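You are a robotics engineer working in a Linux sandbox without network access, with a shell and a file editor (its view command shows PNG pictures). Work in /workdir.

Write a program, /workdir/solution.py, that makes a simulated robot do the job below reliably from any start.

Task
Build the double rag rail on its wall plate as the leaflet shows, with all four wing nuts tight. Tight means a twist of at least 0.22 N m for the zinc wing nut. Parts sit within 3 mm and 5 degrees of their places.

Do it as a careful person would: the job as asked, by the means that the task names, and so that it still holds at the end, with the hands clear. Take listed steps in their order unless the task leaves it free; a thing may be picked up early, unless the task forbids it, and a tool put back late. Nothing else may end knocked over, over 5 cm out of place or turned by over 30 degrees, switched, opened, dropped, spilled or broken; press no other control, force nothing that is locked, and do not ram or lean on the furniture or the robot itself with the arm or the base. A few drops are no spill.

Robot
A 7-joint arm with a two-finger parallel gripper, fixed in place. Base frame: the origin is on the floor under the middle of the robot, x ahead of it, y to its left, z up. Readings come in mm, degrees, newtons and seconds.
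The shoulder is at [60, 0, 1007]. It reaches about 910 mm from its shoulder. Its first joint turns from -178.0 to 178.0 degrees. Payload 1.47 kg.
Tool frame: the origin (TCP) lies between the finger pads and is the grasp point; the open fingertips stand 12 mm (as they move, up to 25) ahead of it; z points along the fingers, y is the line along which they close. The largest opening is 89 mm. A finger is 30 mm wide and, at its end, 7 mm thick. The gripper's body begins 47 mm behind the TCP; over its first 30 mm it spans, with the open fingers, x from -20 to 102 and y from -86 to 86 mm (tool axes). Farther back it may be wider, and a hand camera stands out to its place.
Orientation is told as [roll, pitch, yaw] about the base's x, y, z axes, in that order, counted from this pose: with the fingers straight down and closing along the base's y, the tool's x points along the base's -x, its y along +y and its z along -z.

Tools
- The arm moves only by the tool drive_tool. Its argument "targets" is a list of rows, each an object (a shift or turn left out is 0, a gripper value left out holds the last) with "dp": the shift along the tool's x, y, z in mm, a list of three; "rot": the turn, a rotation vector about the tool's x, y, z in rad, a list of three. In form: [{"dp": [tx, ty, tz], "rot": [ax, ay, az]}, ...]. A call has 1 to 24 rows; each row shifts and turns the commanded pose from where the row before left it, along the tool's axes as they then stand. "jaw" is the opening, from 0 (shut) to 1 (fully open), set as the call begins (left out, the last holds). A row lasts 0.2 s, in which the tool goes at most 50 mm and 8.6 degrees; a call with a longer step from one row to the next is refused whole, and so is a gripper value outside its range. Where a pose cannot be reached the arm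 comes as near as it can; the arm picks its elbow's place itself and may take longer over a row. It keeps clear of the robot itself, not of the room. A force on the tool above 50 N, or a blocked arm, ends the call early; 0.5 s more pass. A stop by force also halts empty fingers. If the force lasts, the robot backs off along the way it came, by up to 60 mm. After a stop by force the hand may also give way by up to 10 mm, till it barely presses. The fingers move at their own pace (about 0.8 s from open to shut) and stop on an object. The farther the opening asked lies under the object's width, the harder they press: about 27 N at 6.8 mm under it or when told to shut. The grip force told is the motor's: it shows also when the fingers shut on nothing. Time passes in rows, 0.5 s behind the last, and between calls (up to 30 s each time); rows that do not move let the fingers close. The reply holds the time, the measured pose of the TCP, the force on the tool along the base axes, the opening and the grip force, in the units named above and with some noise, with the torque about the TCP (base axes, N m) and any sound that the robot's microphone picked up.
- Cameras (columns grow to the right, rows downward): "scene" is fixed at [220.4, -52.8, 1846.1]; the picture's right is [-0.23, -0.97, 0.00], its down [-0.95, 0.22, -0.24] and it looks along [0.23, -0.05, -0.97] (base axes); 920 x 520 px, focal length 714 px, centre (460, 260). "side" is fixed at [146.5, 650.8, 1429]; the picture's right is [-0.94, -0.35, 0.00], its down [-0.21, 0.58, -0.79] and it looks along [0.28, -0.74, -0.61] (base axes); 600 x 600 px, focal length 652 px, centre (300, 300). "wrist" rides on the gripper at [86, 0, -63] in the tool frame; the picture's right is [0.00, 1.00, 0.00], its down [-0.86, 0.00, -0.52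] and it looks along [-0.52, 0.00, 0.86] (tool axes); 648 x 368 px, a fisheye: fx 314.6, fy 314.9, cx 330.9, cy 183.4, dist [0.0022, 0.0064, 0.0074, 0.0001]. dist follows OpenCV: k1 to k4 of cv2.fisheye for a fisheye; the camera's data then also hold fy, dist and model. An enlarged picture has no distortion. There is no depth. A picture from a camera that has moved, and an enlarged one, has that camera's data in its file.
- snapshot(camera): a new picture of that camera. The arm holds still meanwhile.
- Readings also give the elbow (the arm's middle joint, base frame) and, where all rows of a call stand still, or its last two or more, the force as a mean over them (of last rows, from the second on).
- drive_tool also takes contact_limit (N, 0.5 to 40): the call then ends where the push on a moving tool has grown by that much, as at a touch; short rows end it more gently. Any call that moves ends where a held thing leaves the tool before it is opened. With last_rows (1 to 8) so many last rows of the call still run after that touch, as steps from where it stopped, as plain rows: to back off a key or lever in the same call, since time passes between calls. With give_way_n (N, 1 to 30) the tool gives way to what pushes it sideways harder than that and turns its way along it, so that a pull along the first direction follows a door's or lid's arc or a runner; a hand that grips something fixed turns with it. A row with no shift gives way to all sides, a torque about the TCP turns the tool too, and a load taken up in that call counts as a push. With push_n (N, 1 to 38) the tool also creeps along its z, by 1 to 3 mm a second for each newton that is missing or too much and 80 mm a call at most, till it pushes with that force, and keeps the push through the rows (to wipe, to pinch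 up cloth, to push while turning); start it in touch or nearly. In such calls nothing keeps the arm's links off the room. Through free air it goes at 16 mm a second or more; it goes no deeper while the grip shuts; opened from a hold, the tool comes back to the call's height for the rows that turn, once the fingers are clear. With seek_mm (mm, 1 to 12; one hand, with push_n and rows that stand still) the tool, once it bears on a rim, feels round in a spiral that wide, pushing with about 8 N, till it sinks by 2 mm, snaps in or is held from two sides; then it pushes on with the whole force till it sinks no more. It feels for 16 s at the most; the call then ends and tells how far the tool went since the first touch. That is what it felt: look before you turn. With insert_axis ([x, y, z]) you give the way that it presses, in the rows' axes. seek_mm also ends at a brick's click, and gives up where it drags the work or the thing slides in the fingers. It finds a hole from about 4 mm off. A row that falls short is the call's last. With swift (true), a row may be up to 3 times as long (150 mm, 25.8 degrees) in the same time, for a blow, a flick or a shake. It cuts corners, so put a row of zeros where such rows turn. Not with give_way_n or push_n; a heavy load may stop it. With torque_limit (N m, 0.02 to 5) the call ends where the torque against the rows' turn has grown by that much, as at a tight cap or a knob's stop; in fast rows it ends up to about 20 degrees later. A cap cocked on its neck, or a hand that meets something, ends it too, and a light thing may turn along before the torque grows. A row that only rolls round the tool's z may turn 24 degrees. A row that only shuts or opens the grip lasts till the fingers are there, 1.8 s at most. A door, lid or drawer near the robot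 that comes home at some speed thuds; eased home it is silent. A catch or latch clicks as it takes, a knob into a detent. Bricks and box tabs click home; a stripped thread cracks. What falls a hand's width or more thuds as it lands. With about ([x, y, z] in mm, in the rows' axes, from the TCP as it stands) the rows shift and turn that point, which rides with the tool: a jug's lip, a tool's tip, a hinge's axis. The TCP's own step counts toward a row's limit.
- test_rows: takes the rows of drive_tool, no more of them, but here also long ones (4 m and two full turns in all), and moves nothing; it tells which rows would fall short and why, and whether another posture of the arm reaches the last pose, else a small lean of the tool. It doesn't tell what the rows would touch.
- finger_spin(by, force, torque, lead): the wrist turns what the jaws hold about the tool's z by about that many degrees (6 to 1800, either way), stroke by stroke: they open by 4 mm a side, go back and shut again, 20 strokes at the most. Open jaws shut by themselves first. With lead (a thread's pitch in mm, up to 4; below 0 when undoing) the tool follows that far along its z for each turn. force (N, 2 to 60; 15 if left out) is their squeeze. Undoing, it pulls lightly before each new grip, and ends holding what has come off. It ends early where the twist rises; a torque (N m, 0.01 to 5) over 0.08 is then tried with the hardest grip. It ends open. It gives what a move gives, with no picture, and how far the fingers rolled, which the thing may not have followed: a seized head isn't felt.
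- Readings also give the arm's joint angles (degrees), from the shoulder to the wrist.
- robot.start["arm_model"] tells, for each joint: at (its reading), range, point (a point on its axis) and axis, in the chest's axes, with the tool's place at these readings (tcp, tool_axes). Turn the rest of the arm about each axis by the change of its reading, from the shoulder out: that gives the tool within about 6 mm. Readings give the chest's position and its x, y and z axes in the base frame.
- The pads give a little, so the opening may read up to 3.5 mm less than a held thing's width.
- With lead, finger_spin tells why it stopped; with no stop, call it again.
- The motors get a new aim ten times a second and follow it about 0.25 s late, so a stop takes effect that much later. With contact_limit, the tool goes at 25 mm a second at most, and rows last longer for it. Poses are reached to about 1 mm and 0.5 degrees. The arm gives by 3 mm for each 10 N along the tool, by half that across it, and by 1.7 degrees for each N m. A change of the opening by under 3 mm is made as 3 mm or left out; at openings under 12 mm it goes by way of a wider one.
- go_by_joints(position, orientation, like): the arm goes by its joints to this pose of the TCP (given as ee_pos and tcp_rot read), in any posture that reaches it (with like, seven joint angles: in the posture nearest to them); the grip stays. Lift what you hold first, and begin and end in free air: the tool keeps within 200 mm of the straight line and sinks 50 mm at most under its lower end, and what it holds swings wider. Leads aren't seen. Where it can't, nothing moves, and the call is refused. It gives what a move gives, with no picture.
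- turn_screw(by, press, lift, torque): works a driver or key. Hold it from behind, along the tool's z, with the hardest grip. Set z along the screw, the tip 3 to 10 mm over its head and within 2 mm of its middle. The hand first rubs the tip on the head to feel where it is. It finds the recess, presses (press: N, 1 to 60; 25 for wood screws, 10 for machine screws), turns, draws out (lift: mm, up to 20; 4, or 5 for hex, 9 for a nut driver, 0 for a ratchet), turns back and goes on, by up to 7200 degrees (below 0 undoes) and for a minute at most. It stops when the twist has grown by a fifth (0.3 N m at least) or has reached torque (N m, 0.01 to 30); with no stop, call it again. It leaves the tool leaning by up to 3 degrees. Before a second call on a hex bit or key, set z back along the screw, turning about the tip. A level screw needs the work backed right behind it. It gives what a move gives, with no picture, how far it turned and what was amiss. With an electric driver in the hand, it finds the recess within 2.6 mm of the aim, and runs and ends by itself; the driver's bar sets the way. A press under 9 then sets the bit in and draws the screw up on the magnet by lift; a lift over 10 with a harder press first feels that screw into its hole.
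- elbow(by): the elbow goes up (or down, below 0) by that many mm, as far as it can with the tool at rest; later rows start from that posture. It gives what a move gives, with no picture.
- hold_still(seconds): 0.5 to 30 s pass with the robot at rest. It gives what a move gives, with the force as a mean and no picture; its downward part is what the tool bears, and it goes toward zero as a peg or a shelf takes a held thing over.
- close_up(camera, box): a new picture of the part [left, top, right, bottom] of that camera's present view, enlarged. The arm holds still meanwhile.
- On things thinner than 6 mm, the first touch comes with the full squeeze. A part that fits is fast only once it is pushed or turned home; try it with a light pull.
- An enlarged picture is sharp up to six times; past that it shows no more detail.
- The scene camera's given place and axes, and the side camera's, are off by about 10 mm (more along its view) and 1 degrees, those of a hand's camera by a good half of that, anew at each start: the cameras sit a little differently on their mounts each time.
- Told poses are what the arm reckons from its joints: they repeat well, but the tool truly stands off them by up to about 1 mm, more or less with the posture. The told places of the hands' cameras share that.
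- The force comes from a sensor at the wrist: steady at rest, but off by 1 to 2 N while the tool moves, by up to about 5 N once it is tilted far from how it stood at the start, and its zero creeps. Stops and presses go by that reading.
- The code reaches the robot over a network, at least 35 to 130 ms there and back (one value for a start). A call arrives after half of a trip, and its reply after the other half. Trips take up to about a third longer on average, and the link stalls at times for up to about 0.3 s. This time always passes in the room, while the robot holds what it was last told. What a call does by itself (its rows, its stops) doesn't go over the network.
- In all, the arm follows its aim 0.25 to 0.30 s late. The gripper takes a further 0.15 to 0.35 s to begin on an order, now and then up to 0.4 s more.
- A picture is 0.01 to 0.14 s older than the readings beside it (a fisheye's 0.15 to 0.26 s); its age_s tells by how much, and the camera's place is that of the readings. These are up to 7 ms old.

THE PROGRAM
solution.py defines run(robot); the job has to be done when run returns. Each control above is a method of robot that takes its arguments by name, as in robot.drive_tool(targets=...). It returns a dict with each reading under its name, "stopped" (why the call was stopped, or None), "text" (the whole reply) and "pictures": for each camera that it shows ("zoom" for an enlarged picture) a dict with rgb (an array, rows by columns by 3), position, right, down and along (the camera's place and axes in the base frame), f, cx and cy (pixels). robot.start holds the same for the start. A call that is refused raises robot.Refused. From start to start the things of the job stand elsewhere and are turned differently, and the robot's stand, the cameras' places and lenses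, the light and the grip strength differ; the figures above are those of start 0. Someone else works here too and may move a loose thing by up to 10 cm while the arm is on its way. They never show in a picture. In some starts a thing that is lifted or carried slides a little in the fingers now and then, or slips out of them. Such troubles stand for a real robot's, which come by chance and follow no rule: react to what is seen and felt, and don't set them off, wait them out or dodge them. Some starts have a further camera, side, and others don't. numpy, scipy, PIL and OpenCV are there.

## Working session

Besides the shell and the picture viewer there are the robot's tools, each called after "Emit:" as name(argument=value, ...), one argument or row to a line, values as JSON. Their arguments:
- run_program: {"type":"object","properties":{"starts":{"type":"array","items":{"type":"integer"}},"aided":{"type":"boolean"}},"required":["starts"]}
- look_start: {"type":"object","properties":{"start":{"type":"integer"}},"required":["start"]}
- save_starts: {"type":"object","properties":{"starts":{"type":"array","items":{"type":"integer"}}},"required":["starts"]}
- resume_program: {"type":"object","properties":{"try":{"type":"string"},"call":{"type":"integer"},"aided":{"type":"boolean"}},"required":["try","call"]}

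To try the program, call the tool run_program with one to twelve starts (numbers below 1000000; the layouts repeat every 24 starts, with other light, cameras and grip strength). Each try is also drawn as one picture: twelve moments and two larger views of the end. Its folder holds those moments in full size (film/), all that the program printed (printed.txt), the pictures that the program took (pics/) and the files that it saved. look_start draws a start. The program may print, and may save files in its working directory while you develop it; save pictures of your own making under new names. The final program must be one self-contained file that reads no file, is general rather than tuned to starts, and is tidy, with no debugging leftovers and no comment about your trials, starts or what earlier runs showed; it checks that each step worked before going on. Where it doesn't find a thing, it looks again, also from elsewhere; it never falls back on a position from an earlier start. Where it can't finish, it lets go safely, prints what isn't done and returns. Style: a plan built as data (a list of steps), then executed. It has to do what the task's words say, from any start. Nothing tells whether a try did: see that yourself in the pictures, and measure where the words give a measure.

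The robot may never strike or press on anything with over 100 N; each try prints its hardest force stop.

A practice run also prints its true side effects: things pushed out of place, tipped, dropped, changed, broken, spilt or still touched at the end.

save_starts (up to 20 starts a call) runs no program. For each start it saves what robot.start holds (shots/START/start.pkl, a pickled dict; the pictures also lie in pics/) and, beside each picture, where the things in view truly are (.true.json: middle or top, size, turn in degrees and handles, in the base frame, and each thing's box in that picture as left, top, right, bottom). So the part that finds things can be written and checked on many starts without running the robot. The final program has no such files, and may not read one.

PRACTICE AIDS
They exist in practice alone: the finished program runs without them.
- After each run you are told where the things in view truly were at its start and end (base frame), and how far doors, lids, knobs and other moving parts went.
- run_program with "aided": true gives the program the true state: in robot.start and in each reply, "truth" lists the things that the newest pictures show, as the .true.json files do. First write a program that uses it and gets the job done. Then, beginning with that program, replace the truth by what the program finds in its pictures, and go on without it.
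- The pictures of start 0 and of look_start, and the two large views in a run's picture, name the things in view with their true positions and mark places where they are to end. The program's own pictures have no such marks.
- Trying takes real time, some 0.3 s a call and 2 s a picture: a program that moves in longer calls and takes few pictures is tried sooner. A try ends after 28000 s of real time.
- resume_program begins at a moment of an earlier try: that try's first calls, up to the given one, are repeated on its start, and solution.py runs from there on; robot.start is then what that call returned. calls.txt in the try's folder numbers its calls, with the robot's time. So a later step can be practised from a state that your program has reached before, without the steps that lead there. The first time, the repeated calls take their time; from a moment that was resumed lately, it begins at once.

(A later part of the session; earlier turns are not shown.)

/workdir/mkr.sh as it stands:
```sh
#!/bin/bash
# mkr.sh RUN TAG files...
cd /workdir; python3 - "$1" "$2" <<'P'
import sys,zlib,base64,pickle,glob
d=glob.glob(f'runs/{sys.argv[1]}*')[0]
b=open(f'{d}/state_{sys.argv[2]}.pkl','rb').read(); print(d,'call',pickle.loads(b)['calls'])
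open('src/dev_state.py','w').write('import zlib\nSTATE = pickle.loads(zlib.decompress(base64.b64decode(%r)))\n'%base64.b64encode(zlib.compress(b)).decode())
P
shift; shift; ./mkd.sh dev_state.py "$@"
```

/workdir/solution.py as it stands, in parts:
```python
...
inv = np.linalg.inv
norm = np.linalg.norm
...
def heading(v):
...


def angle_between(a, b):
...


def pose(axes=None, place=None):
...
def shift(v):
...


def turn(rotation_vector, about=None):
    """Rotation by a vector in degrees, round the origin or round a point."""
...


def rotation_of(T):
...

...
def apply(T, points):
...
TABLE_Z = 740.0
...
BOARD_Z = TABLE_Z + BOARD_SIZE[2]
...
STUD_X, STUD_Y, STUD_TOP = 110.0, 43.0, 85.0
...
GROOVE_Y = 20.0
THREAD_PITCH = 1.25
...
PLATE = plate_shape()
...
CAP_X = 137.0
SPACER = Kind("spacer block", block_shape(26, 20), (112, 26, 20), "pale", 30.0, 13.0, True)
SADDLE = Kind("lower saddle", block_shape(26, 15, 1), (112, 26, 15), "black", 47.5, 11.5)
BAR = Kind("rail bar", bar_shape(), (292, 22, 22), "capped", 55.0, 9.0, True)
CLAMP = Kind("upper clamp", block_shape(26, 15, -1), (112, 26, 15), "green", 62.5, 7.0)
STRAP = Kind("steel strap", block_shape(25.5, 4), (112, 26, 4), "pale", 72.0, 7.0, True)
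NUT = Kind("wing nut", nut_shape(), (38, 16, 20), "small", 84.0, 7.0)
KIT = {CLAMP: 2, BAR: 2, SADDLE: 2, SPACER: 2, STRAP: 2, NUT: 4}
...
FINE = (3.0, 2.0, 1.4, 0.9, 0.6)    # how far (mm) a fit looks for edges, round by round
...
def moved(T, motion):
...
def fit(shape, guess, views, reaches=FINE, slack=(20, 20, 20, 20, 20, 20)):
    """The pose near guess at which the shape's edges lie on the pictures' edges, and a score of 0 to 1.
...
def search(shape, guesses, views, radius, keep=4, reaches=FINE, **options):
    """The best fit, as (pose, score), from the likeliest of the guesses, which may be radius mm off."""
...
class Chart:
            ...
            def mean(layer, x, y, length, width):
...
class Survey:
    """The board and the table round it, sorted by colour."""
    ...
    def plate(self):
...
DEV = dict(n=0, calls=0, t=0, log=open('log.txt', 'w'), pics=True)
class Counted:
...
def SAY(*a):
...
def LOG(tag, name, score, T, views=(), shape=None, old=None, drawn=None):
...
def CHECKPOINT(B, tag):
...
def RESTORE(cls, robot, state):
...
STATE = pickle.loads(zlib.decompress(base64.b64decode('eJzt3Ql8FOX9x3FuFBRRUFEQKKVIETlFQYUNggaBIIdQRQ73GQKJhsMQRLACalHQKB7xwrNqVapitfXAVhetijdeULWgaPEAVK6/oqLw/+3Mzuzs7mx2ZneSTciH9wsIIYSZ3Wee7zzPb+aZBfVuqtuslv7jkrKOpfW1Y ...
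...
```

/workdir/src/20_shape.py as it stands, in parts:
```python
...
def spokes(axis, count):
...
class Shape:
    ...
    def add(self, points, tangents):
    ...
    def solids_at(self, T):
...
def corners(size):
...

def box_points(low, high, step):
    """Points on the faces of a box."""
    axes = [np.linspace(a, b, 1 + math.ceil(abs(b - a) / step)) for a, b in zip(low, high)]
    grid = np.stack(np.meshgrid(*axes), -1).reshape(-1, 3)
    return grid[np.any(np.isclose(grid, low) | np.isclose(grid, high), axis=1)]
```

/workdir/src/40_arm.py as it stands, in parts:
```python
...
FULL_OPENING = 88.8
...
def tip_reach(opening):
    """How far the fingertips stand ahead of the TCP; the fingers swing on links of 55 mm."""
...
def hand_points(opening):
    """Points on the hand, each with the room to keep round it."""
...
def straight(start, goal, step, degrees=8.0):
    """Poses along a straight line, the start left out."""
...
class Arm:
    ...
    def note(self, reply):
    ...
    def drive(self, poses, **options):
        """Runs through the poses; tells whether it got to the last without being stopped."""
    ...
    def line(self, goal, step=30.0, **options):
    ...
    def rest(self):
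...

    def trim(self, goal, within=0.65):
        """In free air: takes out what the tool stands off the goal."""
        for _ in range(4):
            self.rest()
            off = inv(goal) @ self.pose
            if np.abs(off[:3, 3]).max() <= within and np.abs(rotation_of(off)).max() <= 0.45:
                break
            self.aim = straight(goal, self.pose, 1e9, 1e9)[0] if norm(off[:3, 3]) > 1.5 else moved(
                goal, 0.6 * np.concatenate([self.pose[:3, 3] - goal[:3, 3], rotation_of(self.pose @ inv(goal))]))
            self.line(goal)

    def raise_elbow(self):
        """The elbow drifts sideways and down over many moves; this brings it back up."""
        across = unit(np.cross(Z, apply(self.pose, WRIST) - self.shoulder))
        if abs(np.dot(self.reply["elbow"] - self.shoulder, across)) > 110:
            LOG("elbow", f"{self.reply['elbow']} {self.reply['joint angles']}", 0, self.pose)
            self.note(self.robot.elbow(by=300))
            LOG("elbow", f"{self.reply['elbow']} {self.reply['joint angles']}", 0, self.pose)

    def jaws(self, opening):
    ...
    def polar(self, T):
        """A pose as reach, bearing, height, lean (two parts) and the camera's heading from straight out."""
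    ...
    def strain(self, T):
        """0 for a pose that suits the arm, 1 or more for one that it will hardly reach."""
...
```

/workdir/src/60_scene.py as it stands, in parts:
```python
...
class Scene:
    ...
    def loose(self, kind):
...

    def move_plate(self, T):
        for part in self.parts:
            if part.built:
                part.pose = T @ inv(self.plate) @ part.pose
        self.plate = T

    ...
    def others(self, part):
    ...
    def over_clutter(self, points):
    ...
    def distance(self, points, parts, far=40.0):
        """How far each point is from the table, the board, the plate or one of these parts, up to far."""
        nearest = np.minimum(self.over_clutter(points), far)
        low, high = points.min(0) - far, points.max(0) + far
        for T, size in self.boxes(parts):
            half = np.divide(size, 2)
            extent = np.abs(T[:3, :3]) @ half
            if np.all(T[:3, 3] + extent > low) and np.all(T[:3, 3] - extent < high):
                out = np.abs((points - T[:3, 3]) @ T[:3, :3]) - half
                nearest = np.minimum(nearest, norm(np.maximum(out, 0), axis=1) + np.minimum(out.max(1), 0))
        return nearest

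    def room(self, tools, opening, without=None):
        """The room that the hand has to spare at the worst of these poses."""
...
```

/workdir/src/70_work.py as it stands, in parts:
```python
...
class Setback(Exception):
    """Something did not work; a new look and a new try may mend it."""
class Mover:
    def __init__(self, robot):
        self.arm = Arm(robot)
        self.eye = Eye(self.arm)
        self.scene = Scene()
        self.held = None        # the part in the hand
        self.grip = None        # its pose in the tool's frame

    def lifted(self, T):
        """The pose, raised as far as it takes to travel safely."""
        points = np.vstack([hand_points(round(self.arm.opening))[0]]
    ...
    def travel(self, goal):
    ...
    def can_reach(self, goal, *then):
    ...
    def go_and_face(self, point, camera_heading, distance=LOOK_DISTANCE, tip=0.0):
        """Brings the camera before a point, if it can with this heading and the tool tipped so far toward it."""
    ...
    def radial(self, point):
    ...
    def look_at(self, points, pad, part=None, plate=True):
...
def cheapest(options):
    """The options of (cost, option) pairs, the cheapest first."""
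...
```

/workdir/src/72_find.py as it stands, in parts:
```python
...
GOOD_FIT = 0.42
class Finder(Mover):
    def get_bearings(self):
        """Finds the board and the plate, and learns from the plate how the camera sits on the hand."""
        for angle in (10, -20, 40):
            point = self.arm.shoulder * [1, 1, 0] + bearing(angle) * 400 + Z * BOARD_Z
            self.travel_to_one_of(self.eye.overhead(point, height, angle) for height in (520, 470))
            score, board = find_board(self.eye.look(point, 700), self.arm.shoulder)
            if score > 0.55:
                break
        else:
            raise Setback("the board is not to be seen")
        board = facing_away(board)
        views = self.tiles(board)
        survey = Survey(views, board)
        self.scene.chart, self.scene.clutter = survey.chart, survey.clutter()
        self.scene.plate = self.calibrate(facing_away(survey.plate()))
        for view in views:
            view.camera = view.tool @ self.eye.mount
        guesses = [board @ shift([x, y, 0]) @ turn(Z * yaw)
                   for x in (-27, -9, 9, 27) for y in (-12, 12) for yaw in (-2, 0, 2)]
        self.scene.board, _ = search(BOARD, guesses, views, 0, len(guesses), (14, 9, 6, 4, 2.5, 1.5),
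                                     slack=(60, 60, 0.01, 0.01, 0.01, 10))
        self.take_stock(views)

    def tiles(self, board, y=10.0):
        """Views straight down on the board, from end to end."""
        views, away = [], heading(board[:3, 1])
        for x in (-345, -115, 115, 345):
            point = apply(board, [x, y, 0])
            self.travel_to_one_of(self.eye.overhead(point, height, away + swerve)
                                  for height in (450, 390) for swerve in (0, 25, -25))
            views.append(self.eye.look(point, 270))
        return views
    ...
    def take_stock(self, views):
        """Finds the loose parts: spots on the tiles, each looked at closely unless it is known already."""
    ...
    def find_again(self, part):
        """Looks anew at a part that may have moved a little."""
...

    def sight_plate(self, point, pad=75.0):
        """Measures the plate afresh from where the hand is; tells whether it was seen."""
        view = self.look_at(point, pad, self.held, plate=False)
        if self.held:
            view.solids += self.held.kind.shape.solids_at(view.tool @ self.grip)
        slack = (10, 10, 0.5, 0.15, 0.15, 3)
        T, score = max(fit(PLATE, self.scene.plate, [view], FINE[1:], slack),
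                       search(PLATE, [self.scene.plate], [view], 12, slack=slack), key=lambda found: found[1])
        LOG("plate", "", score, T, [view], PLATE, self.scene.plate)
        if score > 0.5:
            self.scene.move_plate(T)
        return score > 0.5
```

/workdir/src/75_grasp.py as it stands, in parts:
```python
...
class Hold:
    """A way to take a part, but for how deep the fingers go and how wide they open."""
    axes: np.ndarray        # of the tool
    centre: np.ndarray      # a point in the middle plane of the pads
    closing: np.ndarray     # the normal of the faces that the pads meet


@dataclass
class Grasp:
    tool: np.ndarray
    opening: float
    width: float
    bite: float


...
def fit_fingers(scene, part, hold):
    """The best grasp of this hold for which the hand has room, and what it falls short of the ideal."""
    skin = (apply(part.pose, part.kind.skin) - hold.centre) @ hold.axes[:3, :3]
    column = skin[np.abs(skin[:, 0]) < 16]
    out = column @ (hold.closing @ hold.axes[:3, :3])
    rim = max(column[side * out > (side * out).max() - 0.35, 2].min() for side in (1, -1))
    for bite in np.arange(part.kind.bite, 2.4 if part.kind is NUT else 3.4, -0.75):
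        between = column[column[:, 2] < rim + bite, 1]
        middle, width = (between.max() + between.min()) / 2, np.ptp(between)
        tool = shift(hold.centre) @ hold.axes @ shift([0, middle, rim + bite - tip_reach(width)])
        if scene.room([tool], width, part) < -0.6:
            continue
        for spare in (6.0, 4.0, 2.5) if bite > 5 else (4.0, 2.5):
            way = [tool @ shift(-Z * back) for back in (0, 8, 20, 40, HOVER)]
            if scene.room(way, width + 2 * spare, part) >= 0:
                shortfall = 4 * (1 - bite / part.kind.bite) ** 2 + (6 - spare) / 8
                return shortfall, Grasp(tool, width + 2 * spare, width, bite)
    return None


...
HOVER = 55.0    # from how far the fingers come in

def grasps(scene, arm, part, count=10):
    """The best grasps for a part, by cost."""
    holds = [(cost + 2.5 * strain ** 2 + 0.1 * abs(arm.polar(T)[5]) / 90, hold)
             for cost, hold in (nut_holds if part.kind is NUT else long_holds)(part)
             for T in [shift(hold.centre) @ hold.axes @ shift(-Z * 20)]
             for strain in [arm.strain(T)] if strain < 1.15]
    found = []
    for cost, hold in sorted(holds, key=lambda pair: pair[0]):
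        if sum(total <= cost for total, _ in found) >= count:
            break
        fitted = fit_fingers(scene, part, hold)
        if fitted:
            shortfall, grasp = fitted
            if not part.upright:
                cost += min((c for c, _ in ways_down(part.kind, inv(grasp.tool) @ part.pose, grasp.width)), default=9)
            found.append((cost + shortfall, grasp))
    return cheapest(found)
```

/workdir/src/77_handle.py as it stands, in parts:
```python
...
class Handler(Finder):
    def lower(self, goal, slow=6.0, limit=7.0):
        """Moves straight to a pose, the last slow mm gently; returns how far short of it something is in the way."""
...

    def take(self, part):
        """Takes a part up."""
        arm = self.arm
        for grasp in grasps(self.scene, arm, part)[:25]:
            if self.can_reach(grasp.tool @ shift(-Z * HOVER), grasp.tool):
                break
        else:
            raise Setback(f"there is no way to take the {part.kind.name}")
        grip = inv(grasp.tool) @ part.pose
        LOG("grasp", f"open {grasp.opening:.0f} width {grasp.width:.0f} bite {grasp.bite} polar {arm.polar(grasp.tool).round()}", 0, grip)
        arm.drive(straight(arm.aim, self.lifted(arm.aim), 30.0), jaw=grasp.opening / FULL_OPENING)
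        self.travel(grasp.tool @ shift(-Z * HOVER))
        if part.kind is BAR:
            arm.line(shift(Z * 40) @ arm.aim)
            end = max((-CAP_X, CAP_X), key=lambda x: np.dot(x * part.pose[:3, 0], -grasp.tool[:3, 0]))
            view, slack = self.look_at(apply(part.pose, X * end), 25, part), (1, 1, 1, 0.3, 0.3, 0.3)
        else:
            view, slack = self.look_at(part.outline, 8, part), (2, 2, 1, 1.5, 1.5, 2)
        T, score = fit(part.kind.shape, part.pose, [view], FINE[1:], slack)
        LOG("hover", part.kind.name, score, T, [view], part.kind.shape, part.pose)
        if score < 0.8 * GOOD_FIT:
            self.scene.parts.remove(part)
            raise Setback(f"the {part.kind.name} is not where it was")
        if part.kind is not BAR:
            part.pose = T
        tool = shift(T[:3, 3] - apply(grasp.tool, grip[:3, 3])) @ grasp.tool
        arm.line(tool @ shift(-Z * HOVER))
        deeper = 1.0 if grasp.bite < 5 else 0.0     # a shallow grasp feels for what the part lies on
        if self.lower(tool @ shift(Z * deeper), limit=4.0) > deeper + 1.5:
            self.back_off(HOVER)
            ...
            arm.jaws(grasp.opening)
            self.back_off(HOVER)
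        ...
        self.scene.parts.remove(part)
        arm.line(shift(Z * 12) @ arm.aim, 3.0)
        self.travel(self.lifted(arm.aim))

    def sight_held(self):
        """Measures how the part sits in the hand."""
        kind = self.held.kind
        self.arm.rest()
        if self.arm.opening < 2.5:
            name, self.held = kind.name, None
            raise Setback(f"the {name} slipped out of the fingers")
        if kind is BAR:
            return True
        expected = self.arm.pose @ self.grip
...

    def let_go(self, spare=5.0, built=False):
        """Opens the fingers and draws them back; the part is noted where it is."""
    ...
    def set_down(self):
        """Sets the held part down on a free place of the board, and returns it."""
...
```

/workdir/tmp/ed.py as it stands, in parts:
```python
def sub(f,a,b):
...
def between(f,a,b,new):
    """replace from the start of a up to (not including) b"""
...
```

```bash
cd /workdir/tmp; cp -r ../src ../src_bak1; cat > ed1.py <<'EOF'
from ed import *
# ---- arm
sub('40_arm.py','''    def trim(self, goal, within=0.65):
        """In free air: takes out what the tool stands off the goal."""
        for _ in range(4):
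            self.rest()
            off = inv(goal) @ self.pose
            if np.abs(off[:3, 3]).max() <= within and np.abs(rotation_of(off)).max() <= 0.45:
                break
            self.aim = straight(goal, self.pose, 1e9, 1e9)[0] if norm(off[:3, 3]) > 1.5 else moved(
                goal, 0.6 * np.concatenate([self.pose[:3, 3] - goal[:3, 3], rotation_of(self.pose @ inv(goal))]))
            self.line(goal)
''','''    def reckon(self):
        """In free air: corrects the pose that the arm is thought to aim at by the readings."""
        off = np.concatenate([self.pose[:3, 3] - self.aim[:3, 3], rotation_of(self.pose @ inv(self.aim))])
        self.aim = moved(self.aim, off if norm(off[:3]) > 1.5 else 0.6 * off)

    def trim(self, goal, within=0.65):
        """In free air: goes to the goal and takes out what the tool stands off it."""
        for _ in range(5):
            self.line(goal)
            self.rest()
            off = inv(goal) @ self.pose
            if np.abs(off[:3, 3]).max() <= within and np.abs(rotation_of(off)).max() <= 0.45:
                break
            self.reckon()
''')
sub('40_arm.py','''            LOG("elbow", f"{self.reply['elbow']} {self.reply['joint angles']}", 0, self.pose)
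            self.note(self.robot.elbow(by=300))
            LOG("elbow", f"{self.reply['elbow']} {self.reply['joint angles']}", 0, self.pose)
''','''            self.note(self.robot.elbow(by=300))
''')
# ---- scene
sub('60_scene.py','''    def move_plate(self, T):''','''    def built_at(self, kind, spot):
        """The part of this kind that is built in at a spot of the plate, or None."""
        place = apply(self.plate, [*spot, kind.level])
        return next((part for part in self.parts
                     if part.built and part.kind is kind and norm((part.place - place)[:2]) < 15), None)

    def move_plate(self, T):''')
# ---- find
sub('72_find.py','''        self.take_stock(views)

    def tiles(self, board, y=10.0):
        """Views straight down on the board, from end to end."""
        views, away = [], heading(board[:3, 1])
        for x in (-345, -115, 115, 345):
            point = apply(board, [x, y, 0])
''','''        self.take_stock(views)
        if len(self.scene.parts) < sum(KIT.values()):
            self.take_stock(self.tiles(self.scene.board))

    def tiles(self, board):
        """Views straight down on the board, from end to end, and each time from other places."""
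        views, away, offset = [], heading(board[:3, 1]), next(self.tile_offsets)
        for x in (-345, -115, 115, 345):
            point = apply(board, np.add([x, 10, 0], offset))
''')
sub('70_work.py','''        self.grip = None        # its pose in the tool's frame
''','''        self.grip = None        # its pose in the tool's frame
        self.tried = []         # holds that were tried for the step at hand and came to nothing
        self.tile_offsets = itertools.cycle([(0, 0, 0), (-40, -45, 0), (40, 40, 0)])
''')
between('72_find.py','    def sight_plate(',None,'''    def sight_plate(self, side):
        """Measures the plate afresh by one of its feet, from where the hand is; tells whether it was seen."""
        foot = apply(self.scene.plate @ shift([side * STUD_X, 0, 52]), corners((55, 115, 66)))
        view = self.look_at(foot, 5, plate=False)
        if self.held:
            view.solids += self.held.kind.shape.solids_at(view.tool @ self.grip)
        slack = (10, 10, 0.5, 0.15, 0.15, 3)
        T, score = max(fit(PLATE, self.scene.plate, [view], FINE[1:], slack),
                       search(PLATE, [self.scene.plate], [view], 12, slack=slack), key=lambda found: found[1])
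        LOG("plate", "", score, T, [view], PLATE, self.scene.plate)
        if score > 0.5:
            self.scene.move_plate(T)
        return score > 0.5

    def find_plate_again(self, views):
        """Looks for the plate where it was, and then where the tiles show it."""
        known = self.scene.plate
        shown = shift(Z * (known[2, 3] - BOARD_Z)) @ Survey(views, self.scene.board).plate()
        shown = shown if np.dot(shown[:3, 0], known[:3, 0]) > 0 else shown @ turn(Z * 180)
        for guess, side in itertools.product((known, shown), (-1, 1)):
            self.scene.move_plate(guess)
            self.go_and_face(apply(guess, [side * STUD_X, 0, 45]), heading(guess[:3, 1]), 215, 15)
            if self.sight_plate(side):
                return
        self.scene.move_plate(known)
        raise Setback("the wall plate is not to be seen clearly")


''')
# ---- grasp
sub('75_grasp.py','''class Grasp:
    tool: np.ndarray
''','''class Grasp:
    hold: Hold
    tool: np.ndarray
''')
sub('75_grasp.py','Grasp(tool, width + 2 * spare, width, bite)','Grasp(hold, tool, width + 2 * spare, width, bite)')
sub('75_grasp.py','''    closing: np.ndarray     # the normal of the faces that the pads meet
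''','''    closing: np.ndarray     # the normal of the faces that the pads meet

    def is_like(self, other):
        return norm(self.centre - other.centre) < 7 and np.abs(self.axes - other.axes).max() < 0.14
''')
sub('75_grasp.py','''def grasps(scene, arm, part, count=10):
    """The best grasps for a part, by cost."""
    holds = [(cost + 2.5 * strain ** 2 + 0.1 * abs(arm.polar(T)[5]) / 90, hold)
''','''def grasps(scene, arm, part, tried, count=10):
    """The best grasps for a part, by cost; those like a hold that was tried in vain come later."""
    holds = [(cost + 2.5 * strain ** 2 + abs(arm.polar(T)[5]) / 900 + sum(map(hold.is_like, tried)), hold)
''')
# ---- handle
between('77_handle.py','    def take(self, part):','        grip = inv(grasp.tool) @ part.pose','''    def take_one_of(self, parts):
        """Takes up the first of the parts that the hand can get at; tells whether there is one."""
        for part in parts:
            for grasp in grasps(self.scene, self.arm, part, self.tried)[:25]:
                if self.can_reach(grasp.tool @ shift(-Z * HOVER), grasp.tool):
                    self.tried.append(grasp.hold)
                    self.take(part, grasp)
                    self.sight_held()
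                    self.tried.pop()
                    return True
        return False

    def take(self, part, grasp):
        arm = self.arm
        self.scene.parts.remove(part)
''')
sub('77_handle.py','''self.look_at(apply(part.pose, X * end), 25, part), (1''','''self.look_at(apply(part.pose, X * end), 25), (1''')
sub('77_handle.py','''self.look_at(part.outline, 8, part), (2''','''self.look_at(part.outline, 8), (2''')
sub('77_handle.py','''            self.scene.parts.remove(part)
            raise Setback(f"the {part.kind.name} is not where it was")''','''            raise Setback(f"the {part.kind.name} is not where it was")''')
sub('77_handle.py','''        self.scene.parts.remove(part)
        arm.line(shift(Z * 12)''','''        arm.line(shift(Z * 12)''')
EOF
python3 ed1.py
cd ../src
cat > 80_build.py <<'EOF'
# ---------------------------------------------------------------------------
# Building parts in
# ---------------------------------------------------------------------------

FEELERS = [np.zeros(3)] * 2 + list(0.8 * spokes(Z, 6)[[0, 3, 1, 4, 2, 5]])     # where to aim, try after try


def seats(kind, spot):
    """The poses, in the plate's frame, in which a part sits rightly at this spot."""
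    T = shift([*spot, kind.level]) @ turn(Z * (0 if kind is BAR else 90))
    return [T @ turn(Z * yaw) @ turn(X * flip) for yaw in (0, 180) for flip in (0, 180)[:1 + kind.two_sided]]


def over_studs(kind):
    """How high above its seat a part clears the studs."""
    return STUD_TOP - kind.level + kind.size[2] / 2


class Builder(Handler):
    def tool_for(self, seat, height=0.0):
        return self.scene.plate @ shift(Z * height) @ seat @ inv(self.grip)

    def release_height(self, seat):
        """How near to its seat the fingers have room to bring the held part, or None."""
        width = self.arm.opening + 1.5
        for height in np.arange(0, 8.0):
            T = self.tool_for(seat, height)
            if min(self.scene.room([T], width), self.scene.room([T, T @ shift(-Z * 30)], width + 8)) >= -0.2:
                return height
        return None

    def seat_for_held(self, spot):
        """The seat that the held part can be brought to as it is held now, or None."""
        kind = self.held.kind
        if abs(self.grip[1, 1]) < math.cos(math.radians(4)):
            return None
        options = [(self.arm.strain(T) + abs(self.arm.polar(T)[5]) / 300, seat) for seat in seats(kind, spot)
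                   for T in [self.tool_for(seat)] if T[2, 2] < -0.8]
        for seat in cheapest(options):
            if (self.release_height(seat) is not None
                    and self.can_reach(self.tool_for(seat, over_studs(kind) + 15), self.tool_for(seat))):
                return seat
        return None

    def fetch(self, kind, suits):
        """Takes a part up, and sets it down and takes it anew until suits() gives something, which it returns."""
        parts = sorted(self.scene.loose(kind), key=lambda part: -part.place[2] - 10 * part.upright)
        if not parts:
            raise Setback(f"no {kind.name} is to be seen")
        for _ in range(6):
            if not self.take_one_of(parts):
                self.make_room(parts[0])
                continue
            way = suits()
            if way is not None:
                return way
            parts = [self.find_again(self.set_down())]
        raise Setback(f"the {kind.name} does not come to lie well in the hand")

    def make_room(self, part):
        """Moves a loose neighbour of the part out of the way."""
        skin = apply(part.pose, part.kind.skin)
        gaps = [(box_distance(skin, other.pose, other.kind.size).min(), other)
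                for other in self.scene.others(part) if not other.built]
        if not self.take_one_of(cheapest(pair for pair in gaps if pair[0] < 30)):
            raise Setback(f"there is no way to take the {part.kind.name}")
        self.find_again(self.set_down())

    def line_up(self, seat):
        """Measures the held part and the plate from close by, and brings the part over its seat."""
        kind, along = self.held.kind, self.scene.plate[:3, 0]
        high = self.lifted(self.tool_for(seat, over_studs(kind)))
        side = math.copysign(1, -np.dot(high[:3, 0], along) if kind is BAR else seat[0, 3])
        self.travel(high if kind is BAR else self.lifted(shift(-55 * side * along) @ high))
        if not self.sight_held():
            raise Setback(f"the {kind.name} is not to be seen in the hand")
        if not self.sight_plate(side):
            raise Setback("the wall plate is not where it was")
        self.arm.line(self.lifted(self.tool_for(seat, over_studs(kind))))
        self.arm.trim(self.tool_for(seat, over_studs(kind) + 3))

    def install(self, kind, spot):
        """Builds a block or a bar in, and sees to it that it sits rightly."""
        if not self.scene.built_at(kind, spot):
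            seat = self.fetch(kind, lambda: self.seat_for_held(spot))
            for offset in FEELERS:
                aim = shift(offset) @ seat
                self.line_up(aim)
                short = self.lower(self.tool_for(aim, over_studs(kind) - 4), slow=8, limit=5.0)
                LOG("entered", str(self.arm.reply["contact_force"]), short, inv(self.tool_for(seat)) @ self.arm.pose)
                self.check_grip()
                if short < 0.8:
                    break
            else:
                raise Setback(f"the {kind.name} does not go over the studs")
            short = self.lower(self.tool_for(aim, self.release_height(seat) or 0.0), slow=4, limit=9.0)
            LOG("seated", f"h {self.release_height(seat)} {self.arm.reply['contact_force']}", short, inv(self.tool_for(seat)) @ self.arm.pose)
            self.let_go(3.0, built=True).pose = self.scene.plate @ seat
            self.arm.line(self.lifted(shift(Z * 40) @ self.arm.aim))
        if kind is BAR:
            self.centre_bar(spot)
        else:
            self.seat_block(self.scene.built_at(kind, spot))

    def seat_block(self, part):
        """Looks whether a block lies on its seat; if that is in doubt, presses it down and feels its height."""
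        kind = part.kind
        view = self.look_at(part.outline, 12, part)
        seen, score = fit(kind.shape, part.pose, [view], FINE, (1, 1, 5, 3, 3, 1))
        LOG("check", kind.name, score, inv(part.pose) @ seen, [view], kind.shape, None, seen)
        if score > 0.62 and norm(seen[:3, 3] - part.place) < 2.2 and norm(rotation_of(seen @ inv(part.pose))) < 2.5:
            return
        top = part.place + Z * (kind.size[2] / 2 + tip_reach(0))
        tools = [upright_tool(top, heading(part.pose[:3, 0]) + yaw) for yaw in range(0, 360, 90)]
        tool = max(tools, key=lambda T: min(self.scene.room([shift(Z * 3) @ T], 0, part), 1) - 5 * self.arm.strain(T))
        self.travel(self.lifted(tool))
        self.arm.jaws(0)
        height = self.lower(shift(-Z * 4) @ tool, limit=12.0) - 4
        LOG("pressed", kind.name, height, self.arm.pose)
        self.arm.line(self.lifted(self.arm.aim))
        if height < -3:
            self.scene.parts.remove(part)
        if abs(height) > 3:
            raise Setback(f"the {kind.name} is not on its seat")

    def bar_offset(self, bar):
        """How far a built-in bar is seen off its seat, along the plate."""
        views, along = [], self.scene.plate[:3, 0]
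        for x in (-CAP_X, CAP_X):
            self.go_and_face(bar.place + along * x, heading(self.scene.plate[:3, 1]), 200, 20)
            views.append(self.look_at(bar.place + along * x, 45, bar))
        seen, score = max((fit(BAR.shape, shift(along * x) @ bar.pose, views, FINE, (5, 5, 0.1, 0.05, 0.05, 3))
                           for x in range(-27, 28, 3)), key=lambda found: found[1])
        off = (seen[:3, 3] - bar.place) @ self.scene.plate[:3, :3]
        LOG("bar", "", score, shift(off), views, BAR.shape, None, seen)
        if score < 0.65 * GOOD_FIT or abs(off[1]) > 4:
            self.scene.parts.remove(bar)
            raise Setback("the rail bar is not in its grooves")
        return off[0]

    def centre_bar(self, spot):
        """Slides a bar along its grooves until it stands out alike at both ends."""
        arm, bar = self.arm, self.scene.built_at(BAR, spot)
        if not bar:
            raise Setback("the rail bar is not in its grooves")
        for _ in range(4):
            off = self.bar_offset(bar)
            if abs(off) < 1.3:
                return
            way = self.scene.plate[:3, 0] * off
            tools = (upright_tool(bar.place + way + Z * 18, heading(way) + yaw) for yaw in (0, 180))
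            tool = min(tools, key=lambda T: arm.strain(T) + abs(arm.polar(T)[5]) / 300)
            self.travel(self.lifted(tool))
            arm.jaws(27)
            arm.trim(shift(Z * 20) @ tool)
            if self.lower(tool, limit=5.0) > 2:
                raise Setback("the fingers met something beside the rail bar")
            arm.jaws(0)
            self.lower(shift(-way) @ tool, limit=10.0)
            arm.jaws(27)
            arm.line(self.lifted(arm.aim))
        raise Setback("the rail bar does not come to the middle")


EOF
cat > 85_nut.py <<'EOF'
# ---------------------------------------------------------------------------
# The wing nuts
# ---------------------------------------------------------------------------

SPIN_OPENING = 46.0     # the fingers swing clear of the wings
HUB_GRIP = 17.5         # how high the TCP stands over the middle of a nut held by its hub
CAUGHT = 9.5            # a nut that stands less high over its seat has dropped onto the thread
SNUG, TIGHT = 0.12, 0.36    # N m


class Fitter(Builder):
    def nut_is_upright(self):
        return (angle_between(self.grip[:3, 2], -Z) < 5 and norm(self.grip[:2, 3]) < 2) or None

    def swing_room(self, spot):
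        """The lowest and the highest heading of the camera between which to turn the nut at this spot."""
        place = apply(self.scene.plate, [*spot, NUT.level + HUB_GRIP + 2])
        angles = self.radial(place) + np.arange(-160, 161, 10)
        hand = hand_points(round(SPIN_OPENING))[0]
        costs = [self.arm.strain(T) + max(0, 40 - self.scene.over_clutter(apply(T, hand)).min()) / 25
                 for T in (upright_tool(place, angle) for angle in angles)]
        return cheapest((max(costs[i:i + n + 1]) + np.mean(costs[i:i + n + 1]) / 10 + extra, angles[[i, i + n]])
                        for n, extra in ((18, 0), (9, 0.3)) for i in range(len(angles) - n))[0]

    def camera_heading(self):
        """Counted on from straight out, so that it does not wrap within the wrist's range."""
        return self.radial(self.arm.aim[:3, 3]) + self.arm.polar(self.arm.aim)[5]

    def screw(self, by, step, axis=None, **options):
        """Turns the tool clockwise round an upright axis, following the thread down; tells whether it got there."""
        start = self.arm.aim
        axis = start[:3, 3] if axis is None else axis
        return self.arm.drive([shift(-Z * THREAD_PITCH * angle / 360) @ turn(-Z * angle, axis) @ start
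                               for angle in np.linspace(0, by, 1 + math.ceil(by / step))[1:]], **options)

    def start_nut(self, spot):
        """Sets a nut on a stud and gives it its first turn; a light pull tells that it has caught."""
        if self.scene.built_at(NUT, spot):
            return
        arm = self.arm
        low, high = self.swing_room(spot)
        self.fetch(NUT, self.nut_is_upright)
        wings = (inv(self.scene.plate) @ upright_tool(None, high) @ self.grip)[:3, 0]
        seat = shift([*spot, NUT.level]) @ turn(Z * heading(wings))
        for offset in FEELERS:
            aim = shift(offset) @ seat
            self.line_up(aim)
            if angle_between(self.grip[:3, 2], -Z) > 10:
                break
            height = 5 + self.lower(self.tool_for(aim, 5), slow=20, limit=4.0)
            LOG("touch", f"{low:.0f} {high:.0f}", height, inv(self.scene.plate @ seat) @ arm.pose @ self.grip)
            if height < CAUGHT:
                self.screw(high - low, 8.0, (arm.aim @ self.grip)[:3, 3], torque_limit=SNUG)
            short = self.lower(shift(Z * 5) @ arm.aim, limit=3.0)
            LOG("pull", f"{arm.opening}", short, inv(self.scene.plate @ seat) @ arm.pose @ self.grip)
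            self.check_grip()
            if short > 2.5:
                self.let_go(6.0, built=True)
                return
        raise Setback("the wing nut does not catch the thread")

    def sight_nut(self, nut, spot, camera_heading):
        """Looks from just above how high a nut stands on its stud and how it is turned; returns its height."""
        seat = self.scene.plate @ shift([*spot, NUT.level])
        above = upright_tool(seat[:3, 3] + Z * (HUB_GRIP + 45), camera_heading)
        self.travel(self.lifted(above))
        self.arm.jaws(SPIN_OPENING)
        self.sight_plate(math.copysign(1, spot[0]))
        seat = self.scene.plate @ shift([*spot, NUT.level])
        view = self.look_at(seat[:3, 3] + Z * 4, 26, nut)
        guesses = [seat @ shift(Z * z) @ turn(Z * yaw) for z in (1, 4, 7) for yaw in range(0, 180, 12)]
        seen, score = search(NUT.shape, guesses, [view], 0, 10, slack=(0.4, 0.4, 4, 0.5, 0.5, 15))
        LOG("nut", "", score, inv(seat) @ seen, [view], NUT.shape, None, seen)
        if score < 0.8 * GOOD_FIT:
            self.scene.parts.remove(nut)
            raise Setback("the wing nut is not on its stud")
        height = seen[2, 3] - seat[2, 3]
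        nut.pose = shift(seat[:3, 3] + Z * height) @ turn(Z * heading(seen[:3, 0]))
        return height

    def regrip(self, nut, low, high):
        """Swings the open fingers back and shuts them on a nut: on its hub if there is room, else on its wing tips."""
        arm, wings = self.arm, heading(nut.pose[:3, 0])
        hub, either = (high + 5 - (high + 5 - wings) % period for period in (180, 90))
        place = nut.place * [1, 1, 0] + Z * (max(nut.place[2], self.scene.plate[2, 3] + NUT.level + 1.5) + HUB_GRIP)
        start, goal = self.camera_heading(), hub if hub > low + 30 else either
        arm.reckon()
        above = place + Z * 16 if arm.aim[2, 3] > place[2] + 16 else place
        arm.drive(straight(arm.aim, upright_tool(above, start), 15.0) + [
            upright_tool(above, angle) for angle in np.linspace(start, goal, 2 + int(abs(goal - start) / 24))[1:]])
        if above is not place:
            arm.trim(upright_tool(above, goal))
            if self.lower(upright_tool(place, goal), limit=5.0) > 2:
                raise Setback("the fingers met something beside the wing nut")
        zero = arm.reply["ft_torque"][2]
        arm.jaws(0)
        if arm.opening < 10:
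            raise Setback("the fingers missed the wing nut")
        return zero

    def stroke(self, nut, low, zero, snug):
        """Turns a gripped nut on, briskly while it runs free. Returns the last twist felt."""
        arm, twist = self.arm, 0.0
        start = self.camera_heading()
        slow_until = start - 30 if snug else math.inf
        while twist < TIGHT and self.camera_heading() > low + 2:
            if self.camera_heading() > slow_until:
                self.screw(4, 2)
            else:
                far = nut.place[2] > self.scene.plate[2, 3] + NUT.level + 2.5
                if not self.screw(self.camera_heading() - low, 24 if far else 12, torque_limit=SNUG):
                    slow_until = self.camera_heading() - 20
            twist = arm.reply["ft_torque"][2] - zero
            if twist > TIGHT:
                arm.rest()
                twist = min(twist, arm.reply["ft_torque"][2] - zero)
            if twist > SNUG:
                slow_until = self.camera_heading() - 20
            LOG("stroke", f"w {arm.opening} F {arm.reply['contact_force']} h {self.camera_heading():.0f} nut {nut.place[2] - self.scene.plate[2, 3] - NUT.level:.1f} tool {arm.pose[2, 3] - self.scene.plate[2, 3] - NUT.level - HUB_GRIP:.1f}", twist, shift(arm.pose[:3, 3] - nut.place))
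        by = start - self.camera_heading()
        nut.pose = shift(-Z * THREAD_PITCH * by / 360) @ turn(-Z * by, nut.place) @ nut.pose
        return twist

    def tighten(self, spot):
        """Runs a nut down its stud and tightens it until the wrist feels twist enough."""
        if not self.scene.built_at(NUT, spot):
            self.start_nut(spot)
        nut = self.scene.built_at(NUT, spot)
        low, high = self.swing_room(spot)
        height = self.sight_nut(nut, spot, np.clip(self.camera_heading(), low, high))
        twist = TIGHT if height < 2.0 else 0.0
        for _ in range(math.ceil((max(height, 0) + 2.5) / THREAD_PITCH * 360 / (high - low)) + 2):
            twist = self.stroke(nut, low, self.regrip(nut, low, high), twist > SNUG)
            self.arm.jaws(SPIN_OPENING)
            if twist >= TIGHT:
                break
        else:
            raise Setback("the wing nut does not come tight")
        if self.sight_nut(nut, spot, self.camera_heading()) > 3.0:
            raise Setback("the wing nut is fast, but stands too high")


EOF
cat > 88_plan.py <<'EOF'
# ---------------------------------------------------------------------------
# The plan
# ---------------------------------------------------------------------------

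TRIES = 5
FEET = {"left": (-STUD_X, 0), "right": (STUD_X, 0)}
GROOVES = {"far": (0, GROOVE_Y), "near": (0, -GROOVE_Y)}
STUDS = {f"{row} {side}": (x, y) for side, (x, _) in FEET.items() for row, y in (("near", -STUD_Y), ("far", STUD_Y))}

PLAN = [
    ("find the wall plate and the parts", Fitter.get_bearings),
    *((f"put on the {side} spacer block", Fitter.install, SPACER, spot) for side, spot in FEET.items()),
    *((f"put on the {side} lower saddle", Fitter.install, SADDLE, spot) for side, spot in FEET.items()),
    *((f"lay in the {row} rail bar", Fitter.install, BAR, spot) for row, spot in GROOVES.items()),
    *((f"put on the {side} upper clamp", Fitter.install, CLAMP, spot) for side, spot in FEET.items()),
    *((f"put on the {side} steel strap", Fitter.install, STRAP, spot) for side, spot in FEET.items()),
    *((f"centre the {row} rail bar", Fitter.centre_bar, spot) for row, spot in GROOVES.items()),
    *((f"screw on the {stud} wing nut", Fitter.tighten, spot) for stud, spot in STUDS.items()),
    *((f"check that the {stud} wing nut is still tight", Fitter.tighten, spot) for stud, spot in STUDS.items()),
]


def carry_out(fitter, name, action, *arguments):
    """Tries a step until it works, with a new look at the table after each setback; tells whether it did."""
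    fitter.tried.clear()
    for attempt in range(TRIES):
        try:
            if attempt:
                fitter.recover()
            action(fitter, *arguments)
            return True
        except (Setback, fitter.arm.robot.Refused) as trouble:
            print(f"Could not {name}: {trouble}.")
            LOG("!!!", f"{name}: {trouble}", 0, np.eye(4))
    return False


def run(robot):
    fitter = Fitter(robot)
    steps = list(PLAN)
    try:
        while steps and carry_out(fitter, *steps[0]):
            del steps[0]
    finally:
        fitter.stand_clear()
        print("Not done: " + "; ".join(step[0] for step in steps) + "." if steps else
              "The rag rail is built, and all four wing nuts are tight.")
EOF
cd ../tmp; cat > ed2.py <<'EOF'
from ed import *
sub('77_handle.py','''    def sight_held(self):
        """Measures how the part sits in the hand."""
        kind = self.held.kind
        self.arm.rest()
        if self.arm.opening < 2.5:
            name, self.held = kind.name, None
            raise Setback(f"the {name} slipped out of the fingers")
        if kind is BAR:
''','''    def check_grip(self):
        if self.arm.opening < 2.5:
            name, self.held = self.held.kind.name, None
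            raise Setback(f"the {name} slipped out of the fingers")

    def sight_held(self):
        """Measures how the part sits in the hand; tells whether it was seen."""
        kind = self.held.kind
        self.arm.rest()
        self.check_grip()
        if kind is BAR:
''')
s=open('/workdir/src/77_handle.py').read().rstrip('\n')+'''

    def free_hand(self):
        """Sets down what the fingers hold, lets go of what they grip, and lifts them clear."""
        arm = self.arm
        arm.rest()
        if self.held and arm.opening >= 2.5:
            self.travel(self.lifted(arm.aim))
            self.sight_held()
            self.scene.parts.remove(self.set_down())
        elif arm.reply["grip_force"] > 5:
            arm.jaws(arm.opening + 10)
        self.held = None
        self.travel(self.lifted(shift(Z * 20) @ arm.aim))

    def recover(self):
        """Frees the hand and looks at the table anew."""
        self.free_hand()
        if self.scene.board is not None:
            self.arm.jaws(FULL_OPENING)
            views = self.tiles(self.scene.board)
            self.find_plate_again(views)
            self.take_stock(views)

    def stand_clear(self):
        """Leaves the hand empty, open and well above the table."""
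        arm = self.arm
        try:
            self.free_hand()
        except (Setback, arm.robot.Refused):
            if self.held:
                self.lower(shift(Z * (TABLE_Z - arm.aim[2, 3])) @ arm.aim, limit=4.0)
                self.let_go()
        arm.line(self.lifted(shift(Z * 50) @ arm.aim))
        arm.jaws(FULL_OPENING)


'''
open('/workdir/src/77_handle.py','w').write(s)
sub('60_scene.py','''            half = np.divide(size, 2)
            extent = np.abs(T[:3, :3]) @ half
            if np.all(T[:3, 3] + extent > low) and np.all(T[:3, 3] - extent < high):
                out = np.abs((points - T[:3, 3]) @ T[:3, :3]) - half
                nearest = np.minimum(nearest, norm(np.maximum(out, 0), axis=1) + np.minimum(out.max(1), 0))
''','''            extent = np.abs(T[:3, :3]) @ size / 2
            if np.all(T[:3, 3] + extent > low) and np.all(T[:3, 3] - extent < high):
                nearest = np.minimum(nearest, box_distance(points, T, size))
''')
sub('20_shape.py','''def box_points(''','''def box_distance(points, T, size):
    """How far each point is from a box; below 0 within it."""
    out = np.abs((points - T[:3, 3]) @ T[:3, :3]) - np.divide(size, 2)
    return norm(np.maximum(out, 0), axis=1) + np.minimum(out.max(1), 0)


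def box_points(''')
EOF
python3 ed2.py; cd ../src; cat > d_full.py <<'EOF'
_run, _carry = run, carry_out
def carry_out(fitter, name, action, *arguments):
    ok = _carry(fitter, name, action, *arguments)
    i = [s[0] for s in PLAN].index(name)
    SAY('#####', i, name, ok, 't', DEV['t'], 'cpu', round(time.process_time()))
    if ok: CHECKPOINT(fitter, str(i))
    return ok
def run(robot):
    try:
        _run(Counted(robot))
    except Exception:
        SAY(traceback.format_exc()); print(traceback.format_exc()[-400:])
EOF
cat > d_res.py <<'EOF'
def run(robot):
    B = RESTORE(Fitter, Counted(robot), STATE)
    try:
        for step in PLAN[FIRST:LAST]:
            if not carry_out(B, *step): break
        B.stand_clear()
    except Exception:
        SAY(traceback.format_exc()); print(traceback.format_exc()[-400:])
EOF
cd ..; echo "FIRST, LAST = 11, 99" > src/d_rng.py; ./mkr.sh 012 end d_full.py d_rng.py d_res.py; python3 -m pyflakes solution.py 2>/dev/null | head
```

```text
runs/012_start0 call 553
```

Emit:
resume_program(
  try="012_start0",
  call=553,
)

```text
start 0: the program ran to its end; ended at 1979 s after 886 calls; force stops 0; side effects: none; picture: runs/020_start0/film.png
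truly, at the start (base frame, mm): wall plate middle [510.0, -120.0, 791.0], turned -90.0 degrees; spacer block middle [515.0, 90.0, 759.0], turned -90.0 degrees; lower saddle middle [526.0, 182.0, 756.0], turned -85.0 degrees; upper clamp middle [537.0, 274.0, 753.0], turned -165.0 degrees; steel strap middle [378.0, 215.0, 760.0], turned -90.0 degrees; rail bar middle [398.0, -120.0, 760.0], turned -90.0 degrees; spacer block middle [515.0, -454.0, 759.0], turned -90.0 degrees; lower saddle middle [515.0, -330.0, 756.0], turned -90.0 degrees; upper clamp middle [501.0, -392.0, 756.0], turned -113.0 degrees; steel strap middle [378.0, -455.0, 760.0], turned -90.0 degrees; rail bar middle [318.0, -184.0, 758.0], turned -73.0 degrees; zinc wing nut middle [299.0, 177.0, 750.0], turned 93.0 degrees; zinc wing nut middle [321.0, 27.0, 757.0], turned -35.0 degrees; zinc wing nut middle [571.0, -506.0, 748.0], turned -58.0 degrees; zinc wing nut middle [498.0, -512.0, 748.0], turned 7.0 degrees
truly, at the end (base frame, mm): wall plate middle [509.0, -119.0, 791.0], turned -90.0 degrees; spacer block middle [510.0, -9.0, 780.0], turned -90.0 degrees; lower saddle middle [509.0, -10.0, 797.0], turned -90.0 degrees; upper clamp middle [508.0, -230.0, 812.0], turned 89.0 degrees; steel strap middle [510.0, -10.0, 822.0], turned -90.0 degrees; rail bar middle [488.0, -119.0, 805.0], turned -90.0 degrees; spacer block middle [509.0, -230.0, 780.0], turned -90.0 degrees; lower saddle middle [508.0, -230.0, 797.0], turned -90.0 degrees; upper clamp middle [509.0, -10.0, 812.0], turned -90.0 degrees; steel strap middle [508.0, -230.0, 822.0], turned -91.0 degrees; rail bar middle [528.0, -120.0, 805.0], turned -90.0 degrees; zinc wing nut middle [553.0, -10.0, 834.0], turned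 12.0 degrees; zinc wing nut middle [467.0, -9.0, 834.0], turned 18.0 degrees; zinc wing nut middle [551.0, -230.0, 834.0], turned 4.0 degrees; zinc wing nut middle [465.0, -229.0, 834.0], turned -24.0 degrees; rail board middle [450.0, -120.0, 749.0], turned -90.0 degrees
Could not screw on the near left wing nut: the wing nut is not where it was.
Could not screw on the near left wing nut: the fingers met something beside the wing nut.
Could not screw on the far right wing nut: the fingers missed the wing nut.
Could not screw on the far right wing nut: the arm did not get through: out of reach.
Could not screw on the far right wing nut: the arm did not get through: out of reach.
```

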